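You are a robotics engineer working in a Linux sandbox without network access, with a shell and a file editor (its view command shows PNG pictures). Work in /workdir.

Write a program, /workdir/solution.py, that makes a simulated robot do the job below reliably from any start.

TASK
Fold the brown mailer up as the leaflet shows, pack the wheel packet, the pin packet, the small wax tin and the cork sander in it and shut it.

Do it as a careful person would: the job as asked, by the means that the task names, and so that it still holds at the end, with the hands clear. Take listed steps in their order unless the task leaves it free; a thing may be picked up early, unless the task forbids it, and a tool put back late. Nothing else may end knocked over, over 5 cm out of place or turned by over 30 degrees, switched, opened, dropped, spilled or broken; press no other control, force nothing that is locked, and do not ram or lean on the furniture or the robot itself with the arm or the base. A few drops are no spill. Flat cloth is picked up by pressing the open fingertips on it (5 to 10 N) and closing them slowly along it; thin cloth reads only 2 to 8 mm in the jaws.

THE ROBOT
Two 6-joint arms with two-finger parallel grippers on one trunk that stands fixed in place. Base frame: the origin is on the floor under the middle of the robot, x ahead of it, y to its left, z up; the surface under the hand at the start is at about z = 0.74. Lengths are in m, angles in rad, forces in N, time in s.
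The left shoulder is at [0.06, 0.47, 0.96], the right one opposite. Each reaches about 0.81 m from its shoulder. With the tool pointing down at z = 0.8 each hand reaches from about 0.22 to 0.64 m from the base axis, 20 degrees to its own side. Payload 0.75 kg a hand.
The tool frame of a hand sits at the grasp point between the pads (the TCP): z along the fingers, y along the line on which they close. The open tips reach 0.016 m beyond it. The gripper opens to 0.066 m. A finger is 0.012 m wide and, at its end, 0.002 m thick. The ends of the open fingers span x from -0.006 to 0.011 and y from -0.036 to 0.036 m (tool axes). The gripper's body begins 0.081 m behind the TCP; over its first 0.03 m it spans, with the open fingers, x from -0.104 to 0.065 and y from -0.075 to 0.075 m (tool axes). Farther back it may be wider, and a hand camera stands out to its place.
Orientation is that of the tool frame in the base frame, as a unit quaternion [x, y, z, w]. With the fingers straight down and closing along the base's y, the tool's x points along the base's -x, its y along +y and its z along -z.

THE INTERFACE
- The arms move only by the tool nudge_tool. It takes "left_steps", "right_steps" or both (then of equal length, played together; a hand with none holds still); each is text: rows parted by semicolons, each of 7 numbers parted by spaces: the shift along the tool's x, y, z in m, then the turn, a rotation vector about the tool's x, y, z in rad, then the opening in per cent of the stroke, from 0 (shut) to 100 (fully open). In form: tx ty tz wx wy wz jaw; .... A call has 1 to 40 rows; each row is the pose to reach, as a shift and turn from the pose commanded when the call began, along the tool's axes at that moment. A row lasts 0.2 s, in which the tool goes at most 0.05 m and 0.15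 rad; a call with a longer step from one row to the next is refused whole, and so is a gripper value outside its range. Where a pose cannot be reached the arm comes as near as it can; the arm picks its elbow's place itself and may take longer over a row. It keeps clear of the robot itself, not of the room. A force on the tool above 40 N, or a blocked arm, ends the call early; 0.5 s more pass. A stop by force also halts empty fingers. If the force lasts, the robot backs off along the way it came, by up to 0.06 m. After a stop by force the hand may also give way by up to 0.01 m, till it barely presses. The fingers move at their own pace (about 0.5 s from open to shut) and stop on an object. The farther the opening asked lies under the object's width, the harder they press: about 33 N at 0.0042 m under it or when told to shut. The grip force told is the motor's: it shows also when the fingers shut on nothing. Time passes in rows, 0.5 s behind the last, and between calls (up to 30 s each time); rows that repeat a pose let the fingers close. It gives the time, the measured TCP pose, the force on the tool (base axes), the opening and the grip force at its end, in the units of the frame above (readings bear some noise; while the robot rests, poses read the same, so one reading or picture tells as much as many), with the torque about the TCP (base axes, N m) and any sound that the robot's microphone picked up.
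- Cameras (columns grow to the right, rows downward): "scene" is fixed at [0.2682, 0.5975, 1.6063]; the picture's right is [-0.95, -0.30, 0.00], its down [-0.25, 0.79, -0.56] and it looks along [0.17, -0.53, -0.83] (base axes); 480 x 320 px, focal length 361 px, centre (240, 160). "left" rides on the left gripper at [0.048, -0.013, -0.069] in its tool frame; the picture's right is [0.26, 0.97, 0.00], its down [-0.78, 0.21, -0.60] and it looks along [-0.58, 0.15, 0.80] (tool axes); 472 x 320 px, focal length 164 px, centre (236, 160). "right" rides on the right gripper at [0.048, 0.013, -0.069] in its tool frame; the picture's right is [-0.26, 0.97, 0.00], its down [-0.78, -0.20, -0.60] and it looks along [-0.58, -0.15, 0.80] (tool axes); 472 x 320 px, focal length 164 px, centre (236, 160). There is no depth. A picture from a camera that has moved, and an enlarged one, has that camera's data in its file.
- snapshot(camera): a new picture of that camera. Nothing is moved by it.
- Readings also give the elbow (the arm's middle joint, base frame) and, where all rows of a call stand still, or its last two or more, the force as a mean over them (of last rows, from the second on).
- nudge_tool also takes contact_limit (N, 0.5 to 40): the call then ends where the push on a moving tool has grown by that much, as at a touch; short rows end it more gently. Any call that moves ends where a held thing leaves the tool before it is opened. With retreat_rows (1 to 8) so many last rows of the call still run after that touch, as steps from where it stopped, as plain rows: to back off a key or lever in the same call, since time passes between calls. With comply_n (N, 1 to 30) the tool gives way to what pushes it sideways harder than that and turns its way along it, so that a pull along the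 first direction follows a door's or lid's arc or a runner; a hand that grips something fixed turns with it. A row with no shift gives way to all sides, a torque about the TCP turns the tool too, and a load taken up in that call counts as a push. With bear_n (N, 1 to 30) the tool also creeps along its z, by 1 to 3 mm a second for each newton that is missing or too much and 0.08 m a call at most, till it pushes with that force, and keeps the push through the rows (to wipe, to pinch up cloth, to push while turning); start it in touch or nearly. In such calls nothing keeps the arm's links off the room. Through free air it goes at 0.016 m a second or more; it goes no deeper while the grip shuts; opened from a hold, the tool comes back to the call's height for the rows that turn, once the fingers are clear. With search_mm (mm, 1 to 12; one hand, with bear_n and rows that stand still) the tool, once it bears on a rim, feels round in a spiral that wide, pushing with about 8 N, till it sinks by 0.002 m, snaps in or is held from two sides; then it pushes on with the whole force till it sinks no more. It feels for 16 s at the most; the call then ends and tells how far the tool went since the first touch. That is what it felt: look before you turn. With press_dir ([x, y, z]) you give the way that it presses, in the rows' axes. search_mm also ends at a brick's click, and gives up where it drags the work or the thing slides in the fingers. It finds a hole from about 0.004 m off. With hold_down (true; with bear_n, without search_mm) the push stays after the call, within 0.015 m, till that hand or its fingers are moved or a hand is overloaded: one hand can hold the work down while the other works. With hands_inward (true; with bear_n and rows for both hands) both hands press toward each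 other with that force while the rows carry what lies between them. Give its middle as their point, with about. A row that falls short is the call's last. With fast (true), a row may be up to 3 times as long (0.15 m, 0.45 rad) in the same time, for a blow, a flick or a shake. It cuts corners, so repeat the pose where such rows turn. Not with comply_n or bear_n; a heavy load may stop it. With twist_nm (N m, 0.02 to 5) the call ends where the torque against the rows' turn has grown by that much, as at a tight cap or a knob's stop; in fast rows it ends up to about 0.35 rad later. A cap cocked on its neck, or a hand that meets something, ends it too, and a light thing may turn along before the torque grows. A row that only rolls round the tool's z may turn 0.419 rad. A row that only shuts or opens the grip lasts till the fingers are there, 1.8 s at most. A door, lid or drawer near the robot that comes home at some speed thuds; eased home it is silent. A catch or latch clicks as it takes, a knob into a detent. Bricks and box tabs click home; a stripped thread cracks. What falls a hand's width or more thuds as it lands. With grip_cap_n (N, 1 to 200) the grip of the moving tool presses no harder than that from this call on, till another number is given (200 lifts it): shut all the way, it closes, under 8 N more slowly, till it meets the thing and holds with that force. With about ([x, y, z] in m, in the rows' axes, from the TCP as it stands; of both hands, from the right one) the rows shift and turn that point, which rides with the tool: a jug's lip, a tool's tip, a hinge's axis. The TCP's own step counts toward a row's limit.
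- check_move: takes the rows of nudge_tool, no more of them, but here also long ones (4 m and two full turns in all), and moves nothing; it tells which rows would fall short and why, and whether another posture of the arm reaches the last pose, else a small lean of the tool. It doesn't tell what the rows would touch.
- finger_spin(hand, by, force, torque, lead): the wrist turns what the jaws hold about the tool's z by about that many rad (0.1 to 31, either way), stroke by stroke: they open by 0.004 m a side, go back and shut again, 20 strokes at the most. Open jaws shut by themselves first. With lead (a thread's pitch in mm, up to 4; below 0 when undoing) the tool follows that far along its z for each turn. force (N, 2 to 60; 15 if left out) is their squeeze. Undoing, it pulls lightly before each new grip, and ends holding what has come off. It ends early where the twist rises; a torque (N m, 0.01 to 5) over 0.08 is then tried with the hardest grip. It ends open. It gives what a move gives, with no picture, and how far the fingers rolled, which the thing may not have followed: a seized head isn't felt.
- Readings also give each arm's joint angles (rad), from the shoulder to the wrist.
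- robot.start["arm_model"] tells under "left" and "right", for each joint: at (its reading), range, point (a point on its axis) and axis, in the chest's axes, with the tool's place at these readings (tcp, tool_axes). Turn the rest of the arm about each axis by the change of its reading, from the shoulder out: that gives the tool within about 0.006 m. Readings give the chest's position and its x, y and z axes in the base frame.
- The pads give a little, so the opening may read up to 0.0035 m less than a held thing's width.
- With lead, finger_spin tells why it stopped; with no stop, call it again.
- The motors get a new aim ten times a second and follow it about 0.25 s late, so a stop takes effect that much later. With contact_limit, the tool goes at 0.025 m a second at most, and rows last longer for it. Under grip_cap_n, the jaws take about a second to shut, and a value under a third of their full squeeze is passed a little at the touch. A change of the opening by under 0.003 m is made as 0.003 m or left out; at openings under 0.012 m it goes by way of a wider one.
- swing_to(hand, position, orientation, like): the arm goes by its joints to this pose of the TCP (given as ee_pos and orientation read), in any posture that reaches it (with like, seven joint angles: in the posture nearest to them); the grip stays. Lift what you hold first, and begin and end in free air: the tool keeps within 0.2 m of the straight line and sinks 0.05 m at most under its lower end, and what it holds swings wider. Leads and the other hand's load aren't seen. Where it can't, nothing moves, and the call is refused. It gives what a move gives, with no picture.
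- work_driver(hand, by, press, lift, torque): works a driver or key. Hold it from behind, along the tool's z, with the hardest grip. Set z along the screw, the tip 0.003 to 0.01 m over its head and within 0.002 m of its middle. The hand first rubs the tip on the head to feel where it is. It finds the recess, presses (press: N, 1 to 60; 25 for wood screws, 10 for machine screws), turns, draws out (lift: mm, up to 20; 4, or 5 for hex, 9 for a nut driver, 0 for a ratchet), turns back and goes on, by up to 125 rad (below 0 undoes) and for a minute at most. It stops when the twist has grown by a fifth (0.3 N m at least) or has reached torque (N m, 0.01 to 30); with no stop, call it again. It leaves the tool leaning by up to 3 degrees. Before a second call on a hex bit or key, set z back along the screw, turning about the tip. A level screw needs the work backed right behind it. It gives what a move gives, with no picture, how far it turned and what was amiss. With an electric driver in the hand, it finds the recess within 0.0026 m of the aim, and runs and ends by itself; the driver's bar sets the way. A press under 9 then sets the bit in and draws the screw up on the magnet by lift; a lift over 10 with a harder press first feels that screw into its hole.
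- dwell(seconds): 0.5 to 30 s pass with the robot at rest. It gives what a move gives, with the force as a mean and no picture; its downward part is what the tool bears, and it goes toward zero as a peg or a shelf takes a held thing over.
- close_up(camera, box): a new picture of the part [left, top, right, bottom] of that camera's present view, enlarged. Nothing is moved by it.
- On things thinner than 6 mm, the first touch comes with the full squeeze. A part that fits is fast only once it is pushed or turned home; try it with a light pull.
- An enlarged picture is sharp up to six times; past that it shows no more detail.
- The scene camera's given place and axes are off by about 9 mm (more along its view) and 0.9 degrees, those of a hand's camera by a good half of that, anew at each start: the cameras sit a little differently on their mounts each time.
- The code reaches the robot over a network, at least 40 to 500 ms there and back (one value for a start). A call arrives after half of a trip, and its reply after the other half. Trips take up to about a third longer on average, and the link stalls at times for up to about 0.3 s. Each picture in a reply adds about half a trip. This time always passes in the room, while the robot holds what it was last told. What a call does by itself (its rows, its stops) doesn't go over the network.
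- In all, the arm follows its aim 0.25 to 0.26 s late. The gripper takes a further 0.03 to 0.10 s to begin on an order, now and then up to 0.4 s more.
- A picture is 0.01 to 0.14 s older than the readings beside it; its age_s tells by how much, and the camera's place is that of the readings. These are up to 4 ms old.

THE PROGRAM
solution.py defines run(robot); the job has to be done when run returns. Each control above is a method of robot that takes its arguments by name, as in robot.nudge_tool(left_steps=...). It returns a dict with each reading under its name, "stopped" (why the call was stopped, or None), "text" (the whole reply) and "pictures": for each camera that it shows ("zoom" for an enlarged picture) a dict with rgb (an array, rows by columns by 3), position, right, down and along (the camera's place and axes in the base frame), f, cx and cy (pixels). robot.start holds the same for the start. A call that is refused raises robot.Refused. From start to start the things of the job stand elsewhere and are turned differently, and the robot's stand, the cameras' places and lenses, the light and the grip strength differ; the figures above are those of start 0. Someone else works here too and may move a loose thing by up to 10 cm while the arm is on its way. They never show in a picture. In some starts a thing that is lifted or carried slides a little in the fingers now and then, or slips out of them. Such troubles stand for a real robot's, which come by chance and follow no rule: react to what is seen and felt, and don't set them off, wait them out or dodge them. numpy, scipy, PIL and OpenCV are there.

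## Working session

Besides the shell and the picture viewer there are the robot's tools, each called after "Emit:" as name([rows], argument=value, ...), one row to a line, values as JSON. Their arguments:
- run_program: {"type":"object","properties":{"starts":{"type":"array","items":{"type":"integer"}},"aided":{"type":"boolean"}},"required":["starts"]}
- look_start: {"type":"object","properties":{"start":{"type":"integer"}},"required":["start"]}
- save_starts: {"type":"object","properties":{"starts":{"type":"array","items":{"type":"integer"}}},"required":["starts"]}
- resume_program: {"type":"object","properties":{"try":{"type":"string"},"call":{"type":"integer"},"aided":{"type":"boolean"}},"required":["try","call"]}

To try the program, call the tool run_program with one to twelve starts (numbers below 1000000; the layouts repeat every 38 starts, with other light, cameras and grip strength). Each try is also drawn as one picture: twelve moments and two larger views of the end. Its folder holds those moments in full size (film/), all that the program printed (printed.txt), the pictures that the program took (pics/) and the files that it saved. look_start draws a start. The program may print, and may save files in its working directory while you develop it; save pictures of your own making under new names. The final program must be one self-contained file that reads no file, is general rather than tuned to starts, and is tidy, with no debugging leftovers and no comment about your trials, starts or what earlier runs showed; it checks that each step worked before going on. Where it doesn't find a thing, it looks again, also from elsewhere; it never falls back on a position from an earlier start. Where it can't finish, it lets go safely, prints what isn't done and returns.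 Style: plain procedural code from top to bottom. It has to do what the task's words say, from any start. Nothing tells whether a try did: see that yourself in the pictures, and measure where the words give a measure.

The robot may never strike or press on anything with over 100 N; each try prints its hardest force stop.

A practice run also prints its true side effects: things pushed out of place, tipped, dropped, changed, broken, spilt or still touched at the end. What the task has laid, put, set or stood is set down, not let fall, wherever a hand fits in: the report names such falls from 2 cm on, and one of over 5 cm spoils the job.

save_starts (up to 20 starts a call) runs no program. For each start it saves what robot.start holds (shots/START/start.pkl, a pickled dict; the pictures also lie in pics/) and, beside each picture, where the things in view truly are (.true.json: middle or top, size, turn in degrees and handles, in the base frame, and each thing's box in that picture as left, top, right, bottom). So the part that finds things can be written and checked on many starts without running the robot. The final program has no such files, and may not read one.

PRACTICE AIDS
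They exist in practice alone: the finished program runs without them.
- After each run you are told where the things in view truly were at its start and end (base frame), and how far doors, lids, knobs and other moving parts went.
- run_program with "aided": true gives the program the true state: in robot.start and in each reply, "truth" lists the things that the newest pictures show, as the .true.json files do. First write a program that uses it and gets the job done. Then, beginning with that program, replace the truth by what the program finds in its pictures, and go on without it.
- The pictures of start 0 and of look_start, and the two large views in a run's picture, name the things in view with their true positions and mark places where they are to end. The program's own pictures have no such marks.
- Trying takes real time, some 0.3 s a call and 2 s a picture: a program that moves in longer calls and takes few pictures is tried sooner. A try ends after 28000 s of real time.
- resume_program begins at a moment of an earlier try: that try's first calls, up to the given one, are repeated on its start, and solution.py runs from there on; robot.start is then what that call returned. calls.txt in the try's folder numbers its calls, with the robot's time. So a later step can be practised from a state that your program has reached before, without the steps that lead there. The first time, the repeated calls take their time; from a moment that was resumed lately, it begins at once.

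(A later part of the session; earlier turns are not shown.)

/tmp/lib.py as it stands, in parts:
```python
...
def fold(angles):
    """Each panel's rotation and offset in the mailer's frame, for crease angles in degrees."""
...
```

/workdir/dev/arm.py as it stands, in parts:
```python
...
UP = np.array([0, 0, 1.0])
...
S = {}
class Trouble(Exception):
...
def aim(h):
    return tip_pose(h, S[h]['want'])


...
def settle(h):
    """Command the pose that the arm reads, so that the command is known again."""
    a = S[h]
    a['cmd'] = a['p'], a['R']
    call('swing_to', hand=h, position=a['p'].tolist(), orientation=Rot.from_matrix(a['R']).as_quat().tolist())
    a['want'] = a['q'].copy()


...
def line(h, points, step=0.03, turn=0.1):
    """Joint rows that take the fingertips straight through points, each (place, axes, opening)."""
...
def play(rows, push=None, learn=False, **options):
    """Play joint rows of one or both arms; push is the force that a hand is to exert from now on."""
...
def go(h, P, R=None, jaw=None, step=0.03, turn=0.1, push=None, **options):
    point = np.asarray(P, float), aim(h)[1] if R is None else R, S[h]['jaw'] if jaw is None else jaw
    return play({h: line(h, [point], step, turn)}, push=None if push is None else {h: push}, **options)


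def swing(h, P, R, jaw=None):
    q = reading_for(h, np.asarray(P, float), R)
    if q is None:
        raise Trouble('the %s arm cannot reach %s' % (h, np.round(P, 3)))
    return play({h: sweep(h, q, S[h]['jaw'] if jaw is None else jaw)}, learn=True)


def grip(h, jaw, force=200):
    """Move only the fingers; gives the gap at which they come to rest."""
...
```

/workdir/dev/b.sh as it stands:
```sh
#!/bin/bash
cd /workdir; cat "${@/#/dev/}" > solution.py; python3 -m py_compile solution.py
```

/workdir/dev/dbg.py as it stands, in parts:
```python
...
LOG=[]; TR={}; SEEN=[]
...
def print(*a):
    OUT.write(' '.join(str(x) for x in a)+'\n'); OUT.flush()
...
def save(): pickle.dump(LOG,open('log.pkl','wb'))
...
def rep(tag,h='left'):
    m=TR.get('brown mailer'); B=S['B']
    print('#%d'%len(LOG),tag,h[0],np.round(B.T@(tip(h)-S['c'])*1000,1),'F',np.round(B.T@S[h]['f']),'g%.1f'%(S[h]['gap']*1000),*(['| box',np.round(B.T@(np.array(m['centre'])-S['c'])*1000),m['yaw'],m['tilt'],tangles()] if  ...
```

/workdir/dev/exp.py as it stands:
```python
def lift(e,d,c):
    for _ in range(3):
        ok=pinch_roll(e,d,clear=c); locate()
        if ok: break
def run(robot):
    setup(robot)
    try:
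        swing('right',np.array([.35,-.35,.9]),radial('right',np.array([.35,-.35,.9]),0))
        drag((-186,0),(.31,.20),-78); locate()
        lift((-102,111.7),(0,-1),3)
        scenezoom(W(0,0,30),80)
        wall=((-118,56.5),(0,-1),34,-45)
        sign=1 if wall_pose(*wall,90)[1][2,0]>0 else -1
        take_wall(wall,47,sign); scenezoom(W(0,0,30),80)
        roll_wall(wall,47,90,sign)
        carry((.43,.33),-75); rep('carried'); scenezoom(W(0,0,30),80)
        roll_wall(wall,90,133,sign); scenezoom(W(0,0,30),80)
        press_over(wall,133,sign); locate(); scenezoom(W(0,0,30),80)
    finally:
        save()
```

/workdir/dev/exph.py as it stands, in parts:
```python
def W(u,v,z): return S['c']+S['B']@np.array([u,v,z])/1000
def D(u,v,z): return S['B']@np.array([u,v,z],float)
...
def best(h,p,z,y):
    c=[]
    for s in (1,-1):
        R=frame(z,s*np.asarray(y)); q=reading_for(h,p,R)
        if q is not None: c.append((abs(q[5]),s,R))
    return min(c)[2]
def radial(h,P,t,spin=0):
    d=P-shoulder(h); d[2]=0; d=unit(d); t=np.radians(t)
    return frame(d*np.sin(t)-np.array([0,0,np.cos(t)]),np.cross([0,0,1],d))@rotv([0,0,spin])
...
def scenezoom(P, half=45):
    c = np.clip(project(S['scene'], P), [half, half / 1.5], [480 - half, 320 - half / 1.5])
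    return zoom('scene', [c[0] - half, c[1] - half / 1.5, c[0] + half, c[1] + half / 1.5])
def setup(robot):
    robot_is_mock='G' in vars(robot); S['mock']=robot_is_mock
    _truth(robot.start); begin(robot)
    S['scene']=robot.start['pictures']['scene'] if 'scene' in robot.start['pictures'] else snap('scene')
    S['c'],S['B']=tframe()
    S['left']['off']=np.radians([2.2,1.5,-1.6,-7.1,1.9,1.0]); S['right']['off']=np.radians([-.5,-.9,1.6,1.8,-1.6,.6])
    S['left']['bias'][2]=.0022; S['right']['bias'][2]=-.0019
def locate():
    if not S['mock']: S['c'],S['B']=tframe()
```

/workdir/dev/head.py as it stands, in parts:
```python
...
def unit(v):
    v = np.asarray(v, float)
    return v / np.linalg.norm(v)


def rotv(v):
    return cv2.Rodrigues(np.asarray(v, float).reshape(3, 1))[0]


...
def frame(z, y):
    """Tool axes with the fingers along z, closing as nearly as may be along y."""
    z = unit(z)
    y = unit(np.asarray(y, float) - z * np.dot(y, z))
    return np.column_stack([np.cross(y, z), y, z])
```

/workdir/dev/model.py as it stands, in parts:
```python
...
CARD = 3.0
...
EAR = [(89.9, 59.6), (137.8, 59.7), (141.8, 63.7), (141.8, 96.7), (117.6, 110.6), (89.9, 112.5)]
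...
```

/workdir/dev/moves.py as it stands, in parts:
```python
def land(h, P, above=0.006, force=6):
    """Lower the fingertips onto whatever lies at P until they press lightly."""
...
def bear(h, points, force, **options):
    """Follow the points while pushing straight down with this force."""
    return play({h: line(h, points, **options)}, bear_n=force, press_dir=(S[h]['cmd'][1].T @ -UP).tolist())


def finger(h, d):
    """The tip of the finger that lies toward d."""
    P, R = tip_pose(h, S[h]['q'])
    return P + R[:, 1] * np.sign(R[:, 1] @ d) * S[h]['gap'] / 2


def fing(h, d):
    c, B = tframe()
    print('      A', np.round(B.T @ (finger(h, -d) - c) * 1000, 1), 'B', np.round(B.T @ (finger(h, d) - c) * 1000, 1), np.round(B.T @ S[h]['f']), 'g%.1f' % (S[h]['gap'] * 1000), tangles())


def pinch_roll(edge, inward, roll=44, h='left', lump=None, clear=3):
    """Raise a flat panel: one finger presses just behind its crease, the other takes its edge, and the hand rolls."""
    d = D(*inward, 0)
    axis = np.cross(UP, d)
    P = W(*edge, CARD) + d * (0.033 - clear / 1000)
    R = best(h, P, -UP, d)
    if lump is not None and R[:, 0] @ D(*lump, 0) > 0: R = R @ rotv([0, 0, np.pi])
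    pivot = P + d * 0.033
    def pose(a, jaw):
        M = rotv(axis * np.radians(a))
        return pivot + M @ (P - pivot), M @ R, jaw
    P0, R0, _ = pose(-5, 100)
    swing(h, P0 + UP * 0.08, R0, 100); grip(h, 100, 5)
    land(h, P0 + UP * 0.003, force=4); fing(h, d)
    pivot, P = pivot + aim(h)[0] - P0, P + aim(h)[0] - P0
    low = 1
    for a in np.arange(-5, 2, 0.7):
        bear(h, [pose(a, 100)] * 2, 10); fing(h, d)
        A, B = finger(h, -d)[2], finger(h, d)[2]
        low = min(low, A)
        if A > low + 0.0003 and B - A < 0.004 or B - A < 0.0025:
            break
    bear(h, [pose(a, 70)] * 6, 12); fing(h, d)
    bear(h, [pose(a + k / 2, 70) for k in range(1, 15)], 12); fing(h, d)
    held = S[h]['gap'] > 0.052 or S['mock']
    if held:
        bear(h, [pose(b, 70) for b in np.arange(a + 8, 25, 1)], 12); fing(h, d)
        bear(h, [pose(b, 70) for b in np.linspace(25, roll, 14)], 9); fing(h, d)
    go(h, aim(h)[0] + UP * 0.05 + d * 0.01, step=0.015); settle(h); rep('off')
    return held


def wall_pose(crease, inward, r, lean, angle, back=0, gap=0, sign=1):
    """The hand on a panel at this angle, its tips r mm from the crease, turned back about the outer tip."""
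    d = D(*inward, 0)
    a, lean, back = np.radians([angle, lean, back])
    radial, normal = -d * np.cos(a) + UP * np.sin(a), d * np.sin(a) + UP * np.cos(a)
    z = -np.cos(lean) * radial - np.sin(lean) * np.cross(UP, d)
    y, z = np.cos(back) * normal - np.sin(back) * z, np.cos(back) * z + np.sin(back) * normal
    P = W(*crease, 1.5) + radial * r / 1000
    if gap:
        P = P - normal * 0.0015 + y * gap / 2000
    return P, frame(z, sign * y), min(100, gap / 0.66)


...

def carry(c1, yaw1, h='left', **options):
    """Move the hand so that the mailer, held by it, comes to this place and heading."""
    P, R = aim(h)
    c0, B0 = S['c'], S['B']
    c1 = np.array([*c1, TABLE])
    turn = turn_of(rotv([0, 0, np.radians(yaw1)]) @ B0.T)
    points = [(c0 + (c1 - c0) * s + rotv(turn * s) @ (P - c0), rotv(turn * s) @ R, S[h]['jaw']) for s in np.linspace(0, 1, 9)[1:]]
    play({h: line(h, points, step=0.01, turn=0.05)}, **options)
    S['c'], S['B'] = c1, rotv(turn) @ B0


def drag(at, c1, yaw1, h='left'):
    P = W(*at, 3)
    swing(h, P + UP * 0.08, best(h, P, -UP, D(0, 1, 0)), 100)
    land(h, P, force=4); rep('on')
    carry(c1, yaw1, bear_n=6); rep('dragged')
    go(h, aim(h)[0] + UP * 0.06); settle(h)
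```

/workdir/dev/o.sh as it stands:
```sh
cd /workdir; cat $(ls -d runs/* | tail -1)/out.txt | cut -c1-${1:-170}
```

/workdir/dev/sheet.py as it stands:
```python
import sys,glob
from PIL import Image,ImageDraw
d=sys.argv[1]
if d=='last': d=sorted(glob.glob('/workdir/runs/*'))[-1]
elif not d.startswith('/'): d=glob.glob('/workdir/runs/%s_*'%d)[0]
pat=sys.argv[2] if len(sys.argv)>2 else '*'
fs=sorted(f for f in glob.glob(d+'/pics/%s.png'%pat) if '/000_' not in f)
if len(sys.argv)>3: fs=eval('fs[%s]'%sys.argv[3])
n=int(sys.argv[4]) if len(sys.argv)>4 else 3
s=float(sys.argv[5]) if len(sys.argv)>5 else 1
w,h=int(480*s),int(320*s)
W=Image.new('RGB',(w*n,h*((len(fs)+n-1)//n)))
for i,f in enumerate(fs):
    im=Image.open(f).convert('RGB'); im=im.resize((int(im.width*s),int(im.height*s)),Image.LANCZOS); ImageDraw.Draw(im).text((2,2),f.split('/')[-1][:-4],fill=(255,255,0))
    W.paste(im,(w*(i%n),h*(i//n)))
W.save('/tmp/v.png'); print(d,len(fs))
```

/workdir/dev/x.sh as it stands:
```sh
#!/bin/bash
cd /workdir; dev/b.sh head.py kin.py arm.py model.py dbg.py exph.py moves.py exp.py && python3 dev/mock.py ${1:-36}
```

```bash
cd /workdir; python3 - <<'E'
s=open('dev/moves.py').read()
s=s.replace("lump=None, clear=3):","lump=None, clear=3, cap=5, press=12):").replace("grip(h, 100, 5)","grip(h, 100, cap)")
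s=s.replace("bear(h, [pose(a, 100)] * 2, 10); fing(h, d)","bear(h, [pose(a, 100)] * 2, 10)").replace("force=4); fing(h, d)","force=4)")
s=s.replace('''    bear(h, [pose(a, 70)] * 6, 12); fing(h, d)
    bear(h, [pose(a + k / 2, 70) for k in range(1, 15)], 12); fing(h, d)
''','''    bear(h, [pose(a, 100)] * 2, press); fing(h, d)
    bear(h, [pose(a, 70)] * 6, press); fing(h, d); print(LOG[-1][2]['left_finger_force'])
    for k in range(1, 8):
        bear(h, [pose(a + k, 70)] * 2, press); fing(h, d); print('          ', TR['back']['now'], TR['earBL']['now'], LOG[-1][2]['left_finger_force'])
        if S[h]['gap'] < .054: break
''')
open('dev/moves.py','w').write(s)
s=open('dev/exp.py').read()
s=s.replace('''    for _ in range(3):
        ok=pinch_roll(e,d,clear=c); locate()''','''    for cap,press in ((5,12),(10,18),(15,24)):
        ok=pinch_roll(e,d,clear=c,cap=cap,press=press); locate()''')
open('dev/exp.py','w').write(s)
E
dev/x.sh 36
```

```text
ok 36 56 calls 89 s
```

Emit:
resume_program(try="030_start36", call=0, aided=true)

```text
refused: call: 1 to 76 in that try
```

```bash
cd /workdir; dev/o.sh 130 | head -120;  python3 dev/sheet.py last '*' 0:12 3 .9 2>&1 | tail -1
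```

```text
#13 on l [-185.6   -0.3    2.8] F [-3. -2.  9.] g65.9 | box [0. 0. 2.] -84.0 0 
#14 dragged l [-175.9   10.     3.7] F [ 7.  5. 12.] g65.7 | box [18. -1.  1.] -82.0 0 
      A [-100.9  116.    -1.5] B [-101.1   50.5    4. ] [1. 1. 7.] g65.7 
      A [-100.9  116.1   -1.5] B [-100.8   50.8    3.8] [-1. -0. 12.] g65.5 
      A [-100.5  116.2   -1.3] B [-100.1   51.3    3.1] [-1. -1.  6.] g65.0 
      A [-100.6  116.4   -1.4] B [-100.1   52.2    2. ] [-4. -3. 14.] g64.3 
      A [-100.   118.1   -0.7] B [-100.    52.2    1.9] [ 0.  2. 10.] g65.9 
      A [-99.4 112.8  -0.6] B [-99.5  53.2   1.7] [ 1.  2. 10.] g59.6 
      A [-98.5 101.5   6. ] B [-98.7  53.2   1.9] [ 0. -3. 15.] g48.4 
#34 off l [-102.1   70.    42.7] F [-0. -0.  1.] g45.4 | box [1. 7. 2.] -82.0 0 
      A [-102.2  115.8   -1.6] B [-102.    50.3    3.8] [-2.  1.  8.] g65.7 
      A [-102.2  115.8   -1.7] B [-102.    50.5    3.7] [-3. -2. 12.] g65.5 
      A [-102.2  116.2   -1.3] B [-101.2   52.     3. ] [-3. -3. 12.] g64.3 
      A [-102.1  116.1   -1.4] B [-101.1   51.9    2.4] [-4. -3. 12.] g64.3 
      A [-102.6  117.3   -0.6] B [-101.7   51.5    1.9] [-2.  2. 11.] g65.9 
      A [-102.1  111.7   -0.3] B [-101.3   51.6    2. ] [0. 1. 5.] g60.2 
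      A [-101.6  100.1    5.9] B [-101.    52.7    1.6] [ 1. -1. 15.] g47.6 
#52 off l [-102.5   68.7   40.4] F [-1. -0.  1.] g46.8 | box [4. 7. 2.] -83.0 0 
      A [-102.1  115.6   -1.3] B [-101.6   50.7    4.1] [-6. -8.  8.] g65.1 
      A [-101.1  117.1   -1.6] B [-100.6   52.6    3.3] [-3.  1. 17.] g64.7 
      A [-101.1  116.9   -1.3] B [-100.7   52.3    2.9] [-1.  2.  6.] g64.8 
      A [-101.1  117.2   -1.7] B [-100.4   53.     1.6] [-2. -2. 12.] g64.3 
      A [-100.6  118.8   -1. ] B [-100.6   52.9    1.6] [-1.  2. 11.] g65.9 
      A [-101.3  111.4   -0.7] B [-100.7   51.7    1.6] [-0. -0.  9.] g59.8 
      A [-101.4   98.9    6.1] B [-100.7   51.5    1.9] [ 0. -2. 14.] g47.6 
#70 off l [-102.6   67.6   40.2] F [-1. -1.  2.] g46.6 | box [2. 7. 2.] -84.0 0 
#75 at edge l [-119.1   81.7   26.2] F [-1.  3.  2.] g62.6 | box [0. 0. 2.] -84.0 0 
#76 gripped l [-118.9   81.3   25.2] F [-0.  1.  2.] g0.0 | box [0. 0. 2.] -84.0 0 
/workdir/runs/030_start36 1
```

Emit:
run_program(starts=[36], aided=true)

```text
start 36: the program crashed; ended at 128 s after 92 calls; force stops 0; side effects: none; picture: runs/031_start36/film.png
truly, at the start (base frame, m): brown mailer middle [0.33, 0.13, 0.741], turned -84.0 degrees; wheel packet middle [0.423, -0.206, 0.765], turned -6.0 degrees; brown mailer inside top [0.334, 0.13, 0.743], turned -84.0 degrees; pin packet middle [0.421, -0.278, 0.765], turned 7.0 degrees; small wax tin middle [0.329, -0.206, 0.765], turned -90.0 degrees; cork sander middle [0.329, -0.278, 0.765], turned -12.0 degrees; goods board middle [0.375, -0.24, 0.748], turned -90.0 degrees; brown mailer right outer wall middle [0.343, 0.008, 0.741], turned to -0.0 degrees (shut 90.0, open 0.0); brown mailer right back ear middle [0.426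, 0.024, 0.741], turned to 0.0 degrees (shut 90.0, open 0.0); brown mailer back wall middle [0.416, 0.139, 0.741], turned to -0.0 degrees (shut 90.0, open 0.0); brown mailer right wall top middle [0.346, -0.024, 0.741], turned to 0.0 degrees (shut 90.0, open 0.0); brown mailer right front ear middle [0.258, 0.007, 0.741], turned to -0.0 degrees (shut 90.0, open 0.0); brown mailer front wall middle [0.246, 0.121, 0.741], turned to 0.0 degrees (shut 90.0, open 0.0); brown mailer right inner wall middle [0.35, -0.056, 0.741], turned to 0.0 degrees (shut 90.0, open 0.0); brown mailer right lid wing middle [0.51, 0.045, 0.741], turned to 0.0 degrees (shut 90.0, open 0.0); brown mailer lid middle [0.499, 0.147, 0.741], turned to -0.0 degrees (shut 90.0, open 0.0)
truly, at the end (base frame, m): brown mailer middle [0.325, 0.182, 0.742], turned -85.0 degrees; wheel packet middle [0.423, -0.206, 0.765], turned -6.0 degrees; brown mailer inside top [0.329, 0.183, 0.743], turned -85.0 degrees; pin packet middle [0.421, -0.278, 0.765], turned 7.0 degrees; small wax tin middle [0.329, -0.206, 0.765], turned -90.0 degrees; cork sander middle [0.329, -0.278, 0.765], turned -12.0 degrees; brown mailer left back ear middle [0.399, 0.304, 0.742], turned to 0.7 degrees (shut 90.0, open 0.0); brown mailer left lid wing middle [0.486, 0.301, 0.742], turned to 0.1 degrees (shut 90.0, open 0.0); brown mailer left outer wall middle [0.314, 0.304, 0.742], turned to 0.0 degrees (shut 90.0, open 0.0); brown mailer left wall top middle [0.312, 0.337, 0.742], turned to 0.1 degrees (shut 90.0, open 0.0); brown mailer left inner wall middle [0.309, 0.368, 0.742], turned to 0.2 degrees (shut 90.0, open 0.0); brown mailer back wall middle [0.411, 0.19, 0.742], turned to 0.0 degrees (shut 90.0, open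 0.0); brown mailer lid middle [0.494, 0.198, 0.742], turned to -0.0 degrees (shut 90.0, open 0.0); brown mailer left front ear middle [0.231, 0.289, 0.742], turned to 0.4 degrees (shut 90.0, open 0.0); brown mailer tuck flap middle [0.574, 0.205, 0.742], turned to -0.0 degrees (shut 90.0, open 0.0); goods board middle [0.375, -0.24, 0.748], turned -90.0 degrees
truly, parts that move: brown mailer right outer wall turns from 90 (shut) to 0 (open) degrees: -0 at the start, -0 to -0 on the way, -0 at the end; brown mailer right back ear turns from 90 (shut) to 0 (open) degrees: 0 at the start, 0 to 0 on the way, 0 at the end; brown mailer back wall turns from 90 (shut) to 0 (open) degrees: -0 at the start, -0 to 7.7 on the way, 0 at the end; brown mailer right wall top turns from 90 (shut) to 0 (open) degrees: 0 at the start, 0 to 0 on the way, 0 at the end; brown mailer right front ear turns from 90 (shut) to 0 (open) degrees: -0 at the start, -0 to -0 on the way, -0 at the end; brown mailer front wall turns from 90 (shut) to 0 (open) degrees: 0 at the start, 0 to 0.1 on the way, 0.1 at the end; brown mailer right inner wall turns from 90 (shut) to 0 (open) degrees: 0 at the start, 0 to 0 on the way, 0 at the end; brown mailer right lid wing turns from 90 (shut) to 0 (open) degrees: 0 at the start, 0 to 0 on the way, 0 at the end
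Traceback (most recent call last):
  File "solution.py", line 492, in run
    take_wall(wall,47,sign); scenezoom(W(0,0,30),80)
    ~~~~~~~~~^^^^^^^^^^^^^^
  File "solution.py", line 445, in take_wall
    if not 0.001 < S[h]['gap'] < 0.008: raise Trouble('missed')
                                        ^^^^^^^^^^^^^^^^^^^^^^^
<run_path>.Trouble: missed
```

```bash
cd /workdir; dev/o.sh 130 | head -120;  python3 dev/sheet.py last '*' 0:12 3 .9 2>&1 | tail -1
```

```text
#12 on l [-186.1   -1.     2.9] F [-3. -3. 11.] g65.9 | box [0. 0. 2.] -84.0 0 
#13 dragged l [-175.8    9.6    3.7] F [ 8.  5. 12.] g65.7 | box [19. -1.  1.] -82.0 0 
      A [-100.1  116.6   -0.6] B [-100.5   50.7    2. ] [-4. -5.  9.] g65.9 
      A [-101.6  111.9   -0.2] B [-101.2   51.     1.9] [-3. -4.  8.] g60.9 
4.2
      A [-101.5  111.4    0.7] B [-101.1   50.6    1.6] [-1.  1. 21.] g60.8 
           0.2 0.1 4.4
      A [-101.6  102.3    1.7] B [-101.    50.6    1.9] [ 1. -3. 14.] g51.7 
           0.0 0.1 2.0
#35 off l [-102.    70.9   37.9] F [-0.  0.  1.] g46.8 | box [3. 6. 2.] -83.0 0 
      A [-100.1  116.4   -1.1] B [-100.8   50.6    1.5] [-6. -4. 19.] g65.9 
      A [-100.4  111.8   -1.1] B [-100.9   50.9    1.5] [-4. -5. 18.] g61.0 
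8.7
      A [-100.4  112.7    0.2] B [-101.2   51.7    1.5] [-6. -4. 25.] g61.0 back=1
           1.4 0.2 8.5
      A [-100.3  112.6    1.6] B [-101.    51.6    1.7] [-3. -1. 20.] g61.0 back=3
           2.7 0.2 8.2
      A [-100.2  112.6    2.6] B [-100.8   51.7    1.7] [-2. -1. 20.] g60.9 back=4
           3.7 0.4 8.2
      A [-99.9 112.5   3.8] B [-100.6   51.7    1.7] [-2. -2. 21.] g60.8 back=5 earBL=1
           4.8 0.9 9.0
      A [-99.8 112.5   4.6] B [-100.4   51.8    1.8] [-2.  0. 20.] g60.8 back=6 earBL=1
           5.6 1.1 8.9
      A [-100.1  112.5    5.9] B [-100.6   51.9    1.9] [-3. -1. 21.] g60.8 back=6 earBL=2
           6.5 1.6 8.8
      A [-100.2   99.6    5.9] B [-100.4   51.6    1.8] [-0. -5. 14.] g48.2 earBL=1
           0.0 1.3 1.6
#60 off l [-101.3   68.4   36.8] F [-0. -0.  1.] g47.5 | box [3. 8. 2.] -83.0 0 earBL=1
      A [-100.8  115.3   -2. ] B [-100.1   52.1    1.4] [-6. -8. 24.] g63.3 earBL=1
      A [-100.8  112.5   -1.6] B [-100.4   52.7    1.3] [-3. -3. 22.] g59.9 earBL=1
13.2
      A [-102.4  111.    -0.6] B [-100.9   51.2    1.2] [-4. -5. 30.] g59.9 back=1 earBL=1
           1.4 1.2 13.1
      A [-102.2  111.3    0.4] B [-100.8   51.6    1.3] [-3. -4. 26.] g59.8 back=2 earBL=1
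           2.2 1.4 12.9
      A [-102.1  111.5    1.4] B [-100.6   51.7    1.3] [-5. -4. 27.] g59.8 back=3 earBL=2
           3.3 1.5 12.9
      A [-102.   111.5    2.9] B [-100.6   51.9    1.5] [-3. -6. 26.] g59.6 back=5 earBL=2
           4.7 1.5 12.7
      A [-102.   110.6    3.9] B [-100.5   51.1    1.5] [-3. -3. 25.] g59.6 back=6 earBL=2
           5.7 1.8 12.4
      A [-101.9  110.5    4.9] B [-100.5   51.     1.5] [-3. -4. 26.] g59.6 back=7 earBL=2
           6.7 1.8 12.3
      A [-101.8  110.6    6. ] B [-100.3   51.2    1.6] [-3. -2. 25.] g59.5 back=8 earBL=2
           7.7 2.1 12.0
      A [-99.4  99.   22.9] B [-97.7  58.2   3.2] [-0. -4. 15.] g45.4 earBL=1
      A [-96.7  87.9  35.3] B [-95.2  56.8   4. ] [ 4.  3. 11.] g44.2 earBL=1
#86 off l [-100.9   61.9   58.5] F [-2. -1.  2.] g45.9 | box [-3. -1.  2.] -85.0 0 earBL=1
#91 at edge l [-116.6   82.8   26.5] F [-1.  3.  2.] g62.9 | box [0. 0. 2.] -85.0 0 earBL=1
#92 gripped l [-116.2   82.3   26.1] F [-0.  1.  1.] g0.0 | box [0. 0. 2.] -85.0 0 
/workdir/runs/031_start36 1
```

```bash
cd /workdir; cut -c1-130 runs/022_start36/out.txt | tail -40; cut -c1-130 runs/015_start36/out.txt | head -40
```

```text
#14 landed -4.0 l [-116.5   84.7   -1.6] F [-2. -1.  8.] g65.7 | box [0. 0. 2.] -84.0 0 
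grip force 3.7
#17 close l [-114.    85.3   -1.9] F [-1. -3. 12.] g59.6 | box [0. 1. 2.] -84.0 0 
#18 rolled l [-109.    84.4   17.2] F [-9. -5. 12.] g49.0 | box [2. 2. 2.] -84.0 0 earBL=45
#20 open l [-109.2   86.1   21.3] F [-6. -3. 18.] g62.4 | box [6. 3. 2.] -84.0 0 earBL=17
#21 out l [-94.8  84.1  79.5] F [-1. -0. -3.] g65.9 | box [8. 2. 2.] -84.0 0 earBL=17
#23 pre l [-139.2   84.6   40.7] F [-1. -5.  3.] g56.0 | box [0. 0. 2.] -84.0 0 earBL=17
#24 in l [-115.4   83.4   20.7] F [-1. -5.  3.] g56.0 | box [0. 0. 2.] -84.0 0 earBL=17
#26 grip l [-114.8   84.    19.7] F [-1. -3.  4.] g2.9 | box [7. 0. 2.] -84.0 0 earBL=35
#27 at140 l [-64.2  83.   21. ] F [-8. -7.  4.] g2.2 | box [2. 3. 2.] -83.0 0 earBL=140
#30 a143 l [-58.1  83.7  19.7] F [ 8.  6. -3.] g10.2 | box [10.  3.  2.] -84.0 0 earBL=132
#31 a146 l [-53.3  84.1  18.4] F [ 7.  6. -2.] g18.3 | box [11.  4.  2.] -85.0 0 earBL=131
#32 a150 l [-47.1  83.5  17. ] F [ 6.  5. -2.] g26.5 | box [13.  4.  2.] -85.0 0 earBL=134
#33 a155 l [-42.7  83.6  16.9] F [ 4.  5. -2.] g32.5 | box [14.  4.  1.] -85.0 0 earBL=137
#36 a162 l [-39.9  83.9  14.5] F [ 5.  5. -1.] g32.3 | box [14.  4.  2.] -85.0 0 earBL=147
#37 a170 l [-38.   83.9  11.7] F [ 5.  3. -2.] g32.3 | box [14.  4.  1.] -85.0 0 earBL=157
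#38 a176 l [-39.5  83.5   5.1] F [ 0. -2.  6.] g34.4 | box [12.  4.  2.] -85.0 0 earBL=172
#39 a180 l [-38.8  83.9   5.1] F [-1. -1. 10.] g35.4 | box [12.  4.  2.] -85.0 0 earBL=172
#40 a184 l [-38.9  84.1   4.8] F [-4. -5. 14.] g35.6 | box [12.  4.  2.] -85.0 0 earBL=172
#41 a188 l [-38.8  84.1   4.8] F [-4. -2. 16.] g35.6 | box [12.  4.  2.] -85.0 0 earBL=172
#44 back170 l [-39.5  84.5  10.5] F [ 4.  5. -3.] g35.1 | box [14.  5.  1.] -85.0 0 earBL=159
#45 back150 l [-44.1  84.   20.6] F [ 3.  4. -3.] g35.1 | box [17.  4.  2.] -85.0 0 earBL=126
#46 back130 l [-52.9  84.   29.5] F [ 5.  5. -3.] g35.1 | box [17.  3.  2.] -85.0 0 earBL=100
#47 back110 l [-62.   83.8  34.1] F [ 4.  5. -3.] g35.1 | box [17.  3.  2.] -85.0 0 earBL=100
#48 back90 l [-73.3  82.2  36.1] F [ 4.  5. -3.] g35.1 | box [17.  3.  2.] -85.0 0 earBL=100
#49 back70 l [-85.4  83.9  33.1] F [ 4.  5. -1.] g35.1 | box [17.  3.  2.] -85.0 0 earBL=93
#50 up l [-88.3  84.1  81.6] F [-2.  0. -3.] g35.1 | box [16.  3.  1.] -85.0 0 earBL=92
#51 later l [-86.1  86.8  88.7] F [ 1.  1. -2.] g35.1 | box [16.  3.  1.] -85.0 0 earBL=92
#13 landed -2.5 l [-183.8    0.4   -0.7] F [-2. -1.  9.] g65.7 | box [0. 0. 1.] -84.0 0 
#15 close l [-183.2    0.5   -1. ] F [ 1.  1. 10.] g63.4 | box [0. 0. 2.] -84.0 0 
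#16 rolled l [-173.8   -1.    22.1] F [-7. -4. 11.] g57.7 | box [0. 1. 1.] -84.0 0 innerL=35 topL=18
#17 open l [-173.6   -0.3   24.9] F [-3. -1.  5.] g64.4 | box [2. 1. 2.] -84.0 0 innerL=11 topL=4
#18 out l [-162.1    0.7   83.9] F [-1. -1. -4.] g65.9 | box [4. 2. 2.] -84.0 0 innerL=11 topL=4
#31 landed 2.5 r [67.4  1.4  9.2] F [ 0.  0. 10.] g0.0 | box [-2.  1.  1.] -84.0 0 innerL=11 topL=4
#32 hold r [67.9  1.2  9.1] F [ 1. -1. 13.] g0.0 | box [-2.  0.  1.] -84.0 0 innerL=11 topL=4
#34 low l [-224.2   -0.3    5.8] F [-1. -3.  4.] g0.0 | box [0. 0. 1.] -84.0 0 innerL=11 topL=4
#35 under l [-209.7    5.4    7.5] F [-21.  -5.   5.] g0.0 | box [3. 3. 1.] -85.0 0 innerL=20 topL=6
#36 under l [-182.9    2.4    7.2] F [-4. -2.  3.] g0.0 | box [6. 3. 1.] -84.0 0 innerL=30 topL=16
#37 under l [-162.3    3.4    8.8] F [-5. -2.  3.] g0.0 | box [6. 1. 1.] -83.0 0 innerL=30 outerL=10 topL=17
move cut short: stopped in row 4 (right hand): the force on the tool passed its limit at 40 N (the readings are from after the sto
#38 under l [-151.8    5.     3.9] F [ 0.  1. -2.] g0.0 | box [12.  5.  2.] -83.0 0 innerL=26 outerL=16 topL=17
#40 arc70 l [-119.7    2.7   40.7] F [-3. -2. -6.] g0.0 | box [12.  4.  5.] -82.0 2 earBR=2 earFR=2 innerL=14 outerL=52 outerR=2 t
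#42  back l [-138.6    1.2   11.8] F [-1. -3.  2.] g0.0 | box [20.  5.  2.] -82.0 0 earBR=1 earFR=1 innerL=14 outerL=30 topL=9
#43 arc90 l [-104.7    3.2   47.9] F [-3. -1. -3.] g0.0 | box [26.  6.  3.] -82.0 1 earFR=1 innerL=14 outerL=58 outerR=1 topL=8
#45  back l [-138.4    1.1   11.4] F [-1. -2.  4.] g0.0 | box [32.  7.  1.] -82.0 0 earFR=1 innerL=14 outerL=26 topL=8
#46 arc110 l [-87.9   1.9  47.9] F [-4. -3.  2.] g0.0 | box [51.  8.  3.] -81.0 1 earBR=1 earFR=1 innerL=14 outerL=52 topL=8
#48  back l [-138.7    1.7   11.9] F [-1. -3.  2.] g0.0 | box [58.  6.  2.] -79.0 0 earBR=1 earFR=1 innerL=14 outerL=26 topL=8
#49 arc130 l [-73.2   2.   42.9] F [-3. -3.  2.] g0.0 | box [74.  8.  2.] -78.0 0 earBR=1 earFR=1 innerL=15 outerL=44 topL=9
#51  back l [-138.4    1.9   10.9] F [-1. -3.  4.] g0.0 | box [74.  8.  2.] -78.0 0 earBR=1 earFR=1 innerL=14 outerL=26 topL=8
#52 arc150 l [-60.7   3.8  32.8] F [-4. -4.  3.] g0.0 | box [90.  9.  1.] -79.0 0 earBR=1 earFR=1 innerL=16 outerL=37 topL=9
#54  back l [-139.4    1.2   11.4] F [-1. -4.  3.] g0.0 | box [91.  8.  2.] -79.0 0 earBR=1 earFR=1 innerL=14 outerL=26 topL=8
#55 arc170 l [-53.5   3.   17.6] F [-3. -3.  3.] g0.0 | box [95. 10.  1.] -79.0 0 earBR=1 earFR=1 innerL=16 outerL=35 topL=9
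#57  back l [-138.5    1.    11.3] F [-0. -3.  4.] g0.0 | box [94.  9.  2.] -79.0 0 earBR=1 earFR=1 innerL=14 outerL=26 topL=8
#58  later l [-138.3    4.4   11. ] F [-0. -1.  2.] g0.0 | box [94.  9.  2.] -79.0 0 earBR=1 earFR=1 innerL=14 outerL=26 topL=8
```

```bash
cd /workdir
cat > dev/clear.py <<'E'
"""clearance of the hand model to table and panels, mm, mailer frame"""
import numpy as np,cv2
def _box(x,y,d,n=4):
    g=np.stack(np.meshgrid(*[np.linspace(a,b,max(2,int(abs(b-a)/n)+1)) for a,b in(x,y,d)]),-1).reshape(-1,3); return g
def hand(gap):
    parts={}
    for s,nm in((1,'f+'),(-1,'f-')):
        P=[]
        for d in np.arange(0,90,2.):
            w=5.5+min(d,70)*.307; yi=gap/2+.096*d; yo=gap/2+min(2+.4*d,26)
            P+=[(x,s*y,d) for x in np.linspace(-w,w,7) for y in np.linspace(yi,yo,3)]
        parts[nm]=np.array(P)
    o=np.array([2.5,0,0])
    parts['rail']=_box((-18,20),(-75,75),(90,115))-o; parts['cam']=_box((20,65),(-23,-3),(88,110))-o
    parts['motor']=_box((-60,22),(-22,22),(115,150),6)-o; parts['lump']=_box((-110,-60),(-21,21),(113,155),6)-o; parts['wrist']=_box((-33,33),(-33,33),(150,250),10)-o
    return {k:v*[1,1,-1] for k,v in parts.items()}
def check(G,P,R,gap,angles,skip=(),lim=8,tag=''):
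    S=G['S']; p=S['B'].T@(P-S['c'])*1000; M=S['B'].T@R; F=G['fold'](angles); out=[]
    for k,v in hand(gap).items():
        X=v@M.T+p
        if X[:,2].min()<lim: out.append('%s/table %.0f'%(k,X[:,2].min()))
        Wd=X@S['B'].T/1000+S['c']; m=np.maximum(Wd[:,0]-.175,Wd[:,2]-.83).min()*1000
        if m<25: out.append('%s/platform %.0f'%(k,m))
        if Wd[:,0].max()>.6: out.append('%s/x %.3f'%(k,Wd[:,0].max()))
        for n,(Rn,t) in F.items():
            if n in skip and k[0]=='f': continue
            L=(X-t)@Rn; dz=np.maximum(np.abs(L[:,2]-1.5)-1.5,0); i=np.where(dz<lim)[0]
            if not len(i): continue
            c=np.array(G['PANELS'][n][3],'f4'); lo,hi=c.min(0)-lim,c.max(0)+lim; i=i[((L[i,:2]>lo)&(L[i,:2]<hi)).all(1)]
            if not len(i): continue
            d=min(np.hypot(max(-cv2.pointPolygonTest(c,(float(L[j,0]),float(L[j,1])),True),0),dz[j]) for j in i)
            if d<lim: out.append('%s/%s %.0f'%(k,n,d))
    q=G['reading_for']('left',P,R)
    print(tag,'q',None if q is None else np.round(q,1),*out)
def load(c=(.42,.36),yaw=-90):
    G={}; exec(''.join(open('/workdir/dev/'+f+'.py').read() for f in 'head kin arm model exph moves'.split()),G)
    G['S'].update(c=np.array([*c,.74]),B=G['rotv']([0,0,np.radians(yaw)]),left=dict(off=np.zeros(6),bias=np.zeros(3)),right=dict(off=np.zeros(6),bias=np.zeros(3)))
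    return G
E
python3 - <<'E'
s=open('/workdir/dev/moves.py').read()
a=s.index('def wall_pose'); b=s.index('def carry')
s=s[:a]+'''def panel_pose(hold, angles, back=0, gap=0):
    """The hand on a panel (name, place, heading, side), turned back about the fingertip on the panel's outer face."""
    panel, at, heading, sign = hold
    M, t = fold(angles)[panel]
    normal, z, back = S['B'] @ M[:, 2], S['B'] @ M @ unit([*heading, 0]), np.radians(back)
    y, z = np.cos(back) * normal - np.sin(back) * z, np.cos(back) * z + np.sin(back) * normal
    P = W(*(M @ [*at, CARD / 2] + t))
    if gap:
        P = P - normal * 0.0015 + y * gap / 2000
    return P, frame(z, sign * y), min(100, gap / 0.66)


def between(a, b, step=4):
    """Crease angles on the way from a to b."""
    n = int(max(abs(b.get(k, 0) - a.get(k, 0)) for k in {**a, **b}) / step) + 1
    return [{k: a.get(k, 0) + (b.get(k, 0) - a.get(k, 0)) * i / n for k in {**a, **b}} for i in range(1, n + 1)]


def take(hold, angles, gap=56, h='left', back=0.03):
    P, R, _ = panel_pose(hold, angles)
    swing(h, P - R[:, 2] * back + UP * 0.06, R, gap / 0.66)
    go(h, P - R[:, 2] * back, step=0.01, learn=True)
    go(h, P, step=0.006); rep('at edge')
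    grip(h, 0, 25); rep('gripped')
    if not 0.001 < S[h]['gap'] < 0.008: raise Trouble('missed')


def bend(hold, path, h='left'):
    for a, b in zip(path, path[1:]):
        play({h: line(h, [panel_pose(hold, c) for c in between(a, b)])}); rep('bend')


def press_over(hold, crease, last, h='left'):
    """Fold a gripped panel flat over its crease, so that it springs back upright."""
    for a, back, gap in ((5, 13, 13), (10, 31, 18), (16, 50, 26), (22, 65, 32), (29, 77, 34), (36, 88, 34), (180 - last, 98, 34), (186 - last, 104, 34)):
        go(h, *panel_pose(hold, {crease: last + a}, back, gap), turn=0.06, step=0.004); rep('press')
    P, R = aim(h)
    P0 = panel_pose(hold, {crease: 180})[0]
    play({h: line(h, [(P + panel_pose(hold, {crease: a})[0] - P0, R, 52) for a in (170, 150, 130, 110, 95)], step=0.006)}); rep('let up')
    go(h, aim(h)[0] + UP * 0.06); rep('off')


'''+s[b:]
open('/workdir/dev/moves.py','w').write(s)
E
cat > /tmp/c.py <<'E'
import sys; sys.path.insert(0,'/workdir/dev')
from clear import *
for wall,ear,sv,oth in(('back','earBL',1,{}),('front','earFL',-1,{'back':92,'earBL':20})):
  G=load((.42,.36),-90)
  for sign in(1,-1):
    hold=(ear,(-120,sv*90),(1,-sv),sign)
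    if G['panel_pose'](hold,{wall:90})[1][2,0]<0: continue
    print(wall,sign)
    P,R,_=G['panel_pose'](hold,{ear:50}); check(G,P,R,56,{ear:20,**oth},tag='open')
    for a,e in((0,50),(15,45),(30,35),(50,15),(70,0),(90,0),(120,0),(133,0)):
        A={wall:a,ear:e,**oth}; P,R,_=G['panel_pose'](hold,A); check(G,P,R,3,A,skip=[ear],tag=(a,e))
    for a, back, gap in ((5, 13, 13), (10, 31, 18), (16, 50, 26), (22, 65, 32), (29, 77, 34), (36, 88, 34),(42,96,34)):
        A={wall:133+a,**oth}; P,R,_=G['panel_pose'](hold,A,back,gap); check(G,P,R,gap,A,tag=(133+a,back))
    P0=G['panel_pose'](hold,{wall:180})[0]
    for a in(150,130,110,95):
        check(G,P+G['panel_pose'](hold,{wall:a})[0]-P0,R,34,{wall:a,**oth},tag=('up',a))
E
python3 /tmp/c.py
```

```text
back 1
open q None f-/table 2 f-/earBL 2 rail/x 0.604 cam/x 0.632 motor/x 0.630 wrist/x 0.708
(0, 50) q None rail/x 0.604 cam/x 0.632 motor/x 0.630 wrist/x 0.708
(15, 45) q [-0.2  1.1  0.9  0.4  1.9  2.5] cam/x 0.619 motor/x 0.606 wrist/x 0.673
(30, 35) q [-0.2  1.   1.1  0.5  1.7  2.2] cam/x 0.602 wrist/x 0.638
(50, 15) q [-0.3  0.9  1.2  0.6  1.6  1.6] wrist/x 0.613
(70, 0) q [-0.3  0.9  1.3  0.6  1.5  1.1] cam/wingL 8
(90, 0) q [-0.4  0.7  1.7  0.8  1.2  0.7] cam/wingL 8
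(120, 0) q [-0.5  0.6  2.   1.2  1.  -0.1] cam/wingL 8
(133, 0) q [-0.5  0.7  2.1  1.4  1.  -0.5] cam/wingL 8
(138, 13) q [-0.5  0.6  2.1  1.2  1.  -0.4] f+/earBL 7 f-/earBL 0
(143, 31) q [-0.4  0.6  2.   0.9  0.9 -0.1] f+/earBL 7 f-/earBL 0
(149, 50) q [-0.3  0.6  1.9  0.6  0.9  0.2] f+/outerL 7 f-/earBL 0
(155, 65) q [-0.2  0.6  1.9  0.3  0.9  0.4] f-/earBL 0
(162, 77) q [-0.1  0.6  1.8  0.2  0.9  0.6] f-/earBL 0
(169, 88) q [-0.1  0.6  1.8  0.   0.9  0.7] f-/outerL 5 f-/earBL 0
(175, 96) q [-0.   0.6  1.9 -0.1  0.9  0.8] f-/table 5 f-/outerL 2 f-/earBL 0
('up', 150) q [-0.   0.5  1.8 -0.1  0.9  0.8] f-/earBL 1
('up', 130) q [-0.   0.5  1.8 -0.1  1.   0.8] f-/earBL 0
('up', 110) q [-0.   0.5  1.8 -0.1  1.   0.8] f+/wingL 0 f-/earBL 0 rail/wingL 6 cam/lid 0 cam/wingL 0
('up', 95) q [-0.   0.5  1.7 -0.1  1.   0.8] f-/earBL 0 f-/wingL 0 rail/wingL 0 cam/lid 0 cam/wingL 0 motor/wingL 5
front -1
open q [-0.7  0.6  2.8  2.   1.1 -2.5] f+/table 2 f+/earFL 2 wrist/platform -0
(0, 50) q [-0.7  0.6  2.8  2.   1.1 -2.5] wrist/platform -0
(15, 45) q [-0.6  0.4  2.7  1.7  0.8 -1.9]
(30, 35) q [-0.6  0.4  2.5  1.4  0.8 -1.2]
(50, 15) q [-0.6  0.5  2.4  1.2  0.9 -0.6]
(70, 0) q [-0.6  0.5  2.3  1.1  1.  -0.1]
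(90, 0) q [-0.5  0.5  2.1  0.8  1.1  0.5]
(120, 0) q [-0.4  0.7  1.7  0.5  1.4  1.1]
(133, 0) q [-0.4  0.9  1.6  0.5  1.6  1.3]
(138, 13) q [-0.4  0.8  1.7  0.5  1.4  1.3] f+/earFL 0 f-/earFL 7
(143, 31) q [-0.4  0.6  1.9  0.6  1.2  1.4] f+/earFL 0 f-/earFL 7
(149, 50) q [-0.3  0.5  2.1  0.6  0.8  1.4] f+/earFL 0 f-/outerL 7
(155, 65) q [-0.3  0.4  2.2  0.6  0.6  1.5] f+/earFL 0
(162, 77) q [-0.2  0.4  2.2  0.4  0.5  1.8] f+/earFL 0
(169, 88) q [-0.1  0.3  2.3  0.1  0.4  2.2] f+/outerL 5 f+/earFL 0
(175, 96) q [-0.   0.4  2.3 -0.2  0.4  2.5] f+/table 5 f+/outerL 2 f+/earFL 0
('up', 150) q [-0.   0.3  2.3 -0.2  0.4  2.5] f+/earFL 1
('up', 130) q [-0.   0.3  2.3 -0.2  0.4  2.5] f+/earFL 0
('up', 110) q [-0.   0.2  2.3 -0.2  0.4  2.5] f+/earFL 0
('up', 95) q [-0.   0.2  2.4 -0.2  0.4  2.5] f+/earFL 0
```

```bash
cd /workdir; python3 - <<'E'
s=open('/workdir/dev/moves.py').read()
a=s.index('def press_over'); b=s.index('def carry')
s=s[:a]+'''def over_poses(hold, crease, last, out):
    poses = [panel_pose(hold, {crease: last + a}, back, gap) for a, back, gap in
             ((5, 13, 13), (10, 31, 18), (16, 50, 26), (22, 65, 32), (29, 77, 34), (36, 88, 34), (180 - last, 98, 34), (186 - last, 104, 34))]
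    R = poses[-1][1]
    for a, tilt, gap in ((178, 0, 20), (170, 5, 8), (150, 20, 8), (130, 35, 8), (110, 42, 8), (90, 42, 8), (75, 42, 8)):
        M = rotv(np.cross(UP, out) * np.radians(tilt)) @ R
        P = panel_pose(hold, {crease: a}, 0, 1e-3)[0]
        poses.append((P + M[:, 1] * hold[3] * gap / 2000, M, gap / 0.66))
    return poses


def press_over(hold, crease, last, out, h='left'):
    """Fold a gripped panel flat over its crease, so that it springs back upright."""
    for pose in over_poses(hold, crease, last, out):
        go(h, *pose, turn=0.06, step=0.004); rep('press')
    go(h, aim(h)[0] + UP * 0.04 + out * 0.05); rep('off')


'''+s[b:]
open('/workdir/dev/moves.py','w').write(s)
E
cat > /tmp/c.py <<'E'
import sys; sys.path.insert(0,'/workdir/dev')
from clear import *
for wall,ear,sv,oth in(('back','earBL',1,{}),('front','earFL',-1,{'back':92,'earBL':20})):
  G=load((.42,.32),-108)
  for sign in(1,-1):
    hold=(ear,(-120,sv*90),(1,-sv),sign)
    if G['panel_pose'](hold,{wall:90})[1][2,0]<0: continue
    print(wall,sign)
    for a,e in((0,50),(15,45),(30,35),(50,15),(70,0),(90,0),(120,0),(133,0))[5*(sv>0):]:
        A={wall:a,ear:e,**oth}; P,R,_=G['panel_pose'](hold,A); check(G,P,R,3,A,skip=[ear],tag=(a,e))
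    for a,(P,R,j) in zip((138,143,149,155,162,169,175,175,175,170,150,130,110,92,92),G['over_poses'](hold,wall,133,G['D'](-1,0,0))):
        check(G,P,R,j*.66,{wall:a,**oth},tag=a,skip=[ear])
E
python3 /tmp/c.py
```

```text
back 1
(90, 0) q [-0.2  0.9  1.3  0.7  1.4  0.8] rail/x 0.612 cam/wingL 8 wrist/x 0.605
(120, 0) q [-0.3  0.7  1.7  1.   1.1  0. ] cam/wingL 8
(133, 0) q [-0.3  0.8  1.9  1.2  1.1 -0.3] cam/wingL 8
138 q [-0.3  0.7  1.8  1.1  1.1 -0.2]
143 q [-0.2  0.7  1.7  0.8  1.1 -0. ]
149 q [-0.1  0.7  1.6  0.5  1.1  0.2] f+/outerL 7 lump/x 0.601
155 q [-0.1  0.7  1.6  0.3  1.1  0.3] lump/x 0.609
162 q [0.  0.7 1.6 0.1 1.  0.4] lump/x 0.609
169 q [ 0.1  0.6  1.7 -0.   1.   0.6] f-/outerL 5 lump/x 0.606
175 q [ 0.1  0.6  1.8 -0.2  0.9  0.7] f+/table 8 f+/outerL 5 f+/topL 5 f-/table 3 f-/outerL 0
175 q [ 0.2  0.6  1.8 -0.3  0.8  0.8] f+/table 5 f+/outerL 2 f+/topL 4 f-/table -1 f-/outerL 0
175 q [ 0.2  0.6  1.8 -0.2  0.8  0.8] f+/table 7 f+/outerL 4 f-/table 3 f-/outerL 0
170 q [ 0.1  0.6  1.7 -0.1  0.9  0.7] f+/outerL 7 f-/outerL 6
150 q [0.  0.6 1.7 0.2 1.  0.4] lump/x 0.609
130 q [-0.1  0.7  1.5  0.4  1.2  0.2] lump/x 0.627
110 q [-0.1  0.8  1.4  0.5  1.3  0.1] cam/wingL 1 lump/x 0.640 wrist/x 0.603
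92 q [-0.1  0.8  1.4  0.5  1.3  0.1] f-/wingL 1 cam/wingL 2 motor/x 0.608 lump/x 0.651 wrist/x 0.614
92 q [-0.1  0.8  1.3  0.5  1.3  0.2] cam/wingL 0 motor/x 0.616 lump/x 0.659 wrist/x 0.622
front -1
(0, 50) q [-0.6  0.6  2.5  1.7  1.  -2.2]
(15, 45) q [-0.5  0.5  2.4  1.4  0.9 -1.6]
(30, 35) q [-0.4  0.5  2.3  1.1  0.9 -1. ]
(50, 15) q [-0.4  0.6  2.1  0.9  1.1 -0.5]
(70, 0) q [-0.4  0.6  2.   0.9  1.1  0. ]
(90, 0) q [-0.3  0.6  1.8  0.6  1.3  0.5]
(120, 0) q [-0.2  0.9  1.4  0.5  1.6  1.1]
(133, 0) q [-0.2  1.   1.2  0.4  1.8  1.3] wrist/x 0.625
138 q [-0.2  0.9  1.4  0.4  1.6  1.3] wrist/x 0.605
143 q [-0.2  0.8  1.6  0.5  1.3  1.4]
149 q [-0.2  0.6  1.8  0.5  1.   1.4] f-/outerL 7
155 q [-0.1  0.5  2.   0.5  0.8  1.5]
162 q [-0.1  0.5  2.   0.4  0.6  1.7]
169 q [0.  0.4 2.1 0.2 0.5 1.9] f+/outerL 5
175 q [ 0.1  0.5  2.  -0.2  0.5  2.3] f+/table 3 f+/outerL 0 f-/table 8 f-/outerL 5 f-/topL 5
175 q [ 0.1  0.5  2.  -0.3  0.5  2.4] f+/table -1 f+/outerL 0 f-/table 5 f-/outerL 2 f-/topL 4
175 q [ 0.1  0.5  2.1 -0.3  0.5  2.4] f+/table 3 f+/outerL 0 f-/table 7 f-/outerL 4
170 q [ 0.1  0.4  2.1 -0.1  0.6  2.2] f+/outerL 6 f-/outerL 7
150 q [-0.   0.4  2.   0.3  0.7  1.8]
130 q [-0.2  0.5  2.   0.5  0.9  1.5]
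110 q [-0.2  0.5  1.9  0.6  1.   1.4]
92 q [-0.3  0.5  2.   0.6  1.   1.4]
92 q [-0.3  0.5  2.   0.6  1.   1.4]
```

```bash
cd /workdir; python3 - <<'E'
s=open('/workdir/dev/moves.py').read()
s=s.replace("(150, 20, 8), (130, 35, 8), (110, 42, 8), (90, 42, 8), (75, 42, 8)","(150, 22, 8), (130, 40, 8), (110, 50, 8), (90, 50, 8), (75, 50, 8)")
a=s.index('def pinch_roll'); b=s.index('def panel_pose')
s=s[:a]+'''def pinch_roll(edge, inward, span, roll=46, h='left', lump=None, clear=3, cap=6):
    """Raise a flat panel: one finger presses just behind its crease, the other takes its edge, and the hand rolls."""
    d = D(*inward, 0)
    axis = np.cross(UP, d)
    half = min(span + clear, 66) / 2000
    wide, shut = half / 0.00033, (span - 18) / 0.66
    P = W(*edge, CARD) + d * (half - clear / 1000)
    R = best(h, P, -UP, d)
    if lump is not None and R[:, 0] @ D(*lump, 0) > 0: R = R @ rotv([0, 0, np.pi])
    pivot = P + d * half
    def pose(a, jaw):
        M = rotv(axis * np.radians(a))
        return pivot + M @ (P - pivot), M @ R, jaw
    P0, R0, _ = pose(-5, wide)
    swing(h, P0 + UP * 0.08, R0, wide); grip(h, wide, cap)
    land(h, P0 + UP * 0.003, force=4)
    pivot, P = pivot + aim(h)[0] - P0, P + aim(h)[0] - P0
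    low = 1
    for a in np.arange(-5, 2, 0.5):
        bear(h, [pose(a, wide)] * 2, 12)
        A, B = finger(h, -d)[2], finger(h, d)[2]
        low = min(low, A)
        if B - A < (0.0038 if A > low + 0.0002 else 0.0030):
            break
    fing(h, d)
    bear(h, [pose(a, shut)] * 6, 14); fing(h, d)
    bear(h, [pose(a + k / 2, shut) for k in range(1, 15)], 14); fing(h, d)
    held = S[h]['gap'] > span / 1000 - 0.007 or S['mock']
    if held:
        bear(h, [pose(b, shut) for b in np.arange(a + 8, 30, 1.5)], 14); fing(h, d)
        bear(h, [pose(b, shut) for b in np.linspace(30, roll, 10)], 10); fing(h, d)
    go(h, aim(h)[0] + UP * 0.05 + d * 0.01, step=0.015); settle(h); rep('off')
    return held


'''+s[b:]
open('/workdir/dev/moves.py','w').write(s)
E
cat > dev/exp.py <<'E'
def lift(e,d,span,c=3):
    for _ in range(3):
        ok=pinch_roll(e,d,span,clear=c); locate()
        if ok: break
def pic(): scenezoom(W(0,0,30),70)
def wall(name,ear,sv,place=None):
    lift((-141.8,sv*80),(1,0),59)
    hold=(ear,(-122,sv*90),(1,-sv),sv*1)
    if panel_pose(hold,{name:90})[1][2,0]<0: hold=hold[:3]+(-hold[3],)
    take(hold,{ear:50}); pic()
    bend(hold,[{ear:50},{name:30,ear:35},{name:50,ear:15},{name:70},{name:90}])
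    if place: carry(*place); rep('carried')
    pic()
    bend(hold,[{name:90},{name:133}]); pic()
    press_over(hold,name,133,D(-1,0,0)); locate(); pic()
def run(robot):
    setup(robot)
    try:
        swing('right',np.array([.35,-.35,.9]),radial('right',np.array([.35,-.35,.9]),0))
        drag((-186,0),(.31,.22),-80); locate()
        wall('back','earBL',1,((.385,.33),-90))
        drag((-186,0),(.44,.31),-108); locate()
        wall('front','earFL',-1)
    finally:
        save()
E
dev/x.sh 36
```

```text
ok 36 123 calls 198 s
```

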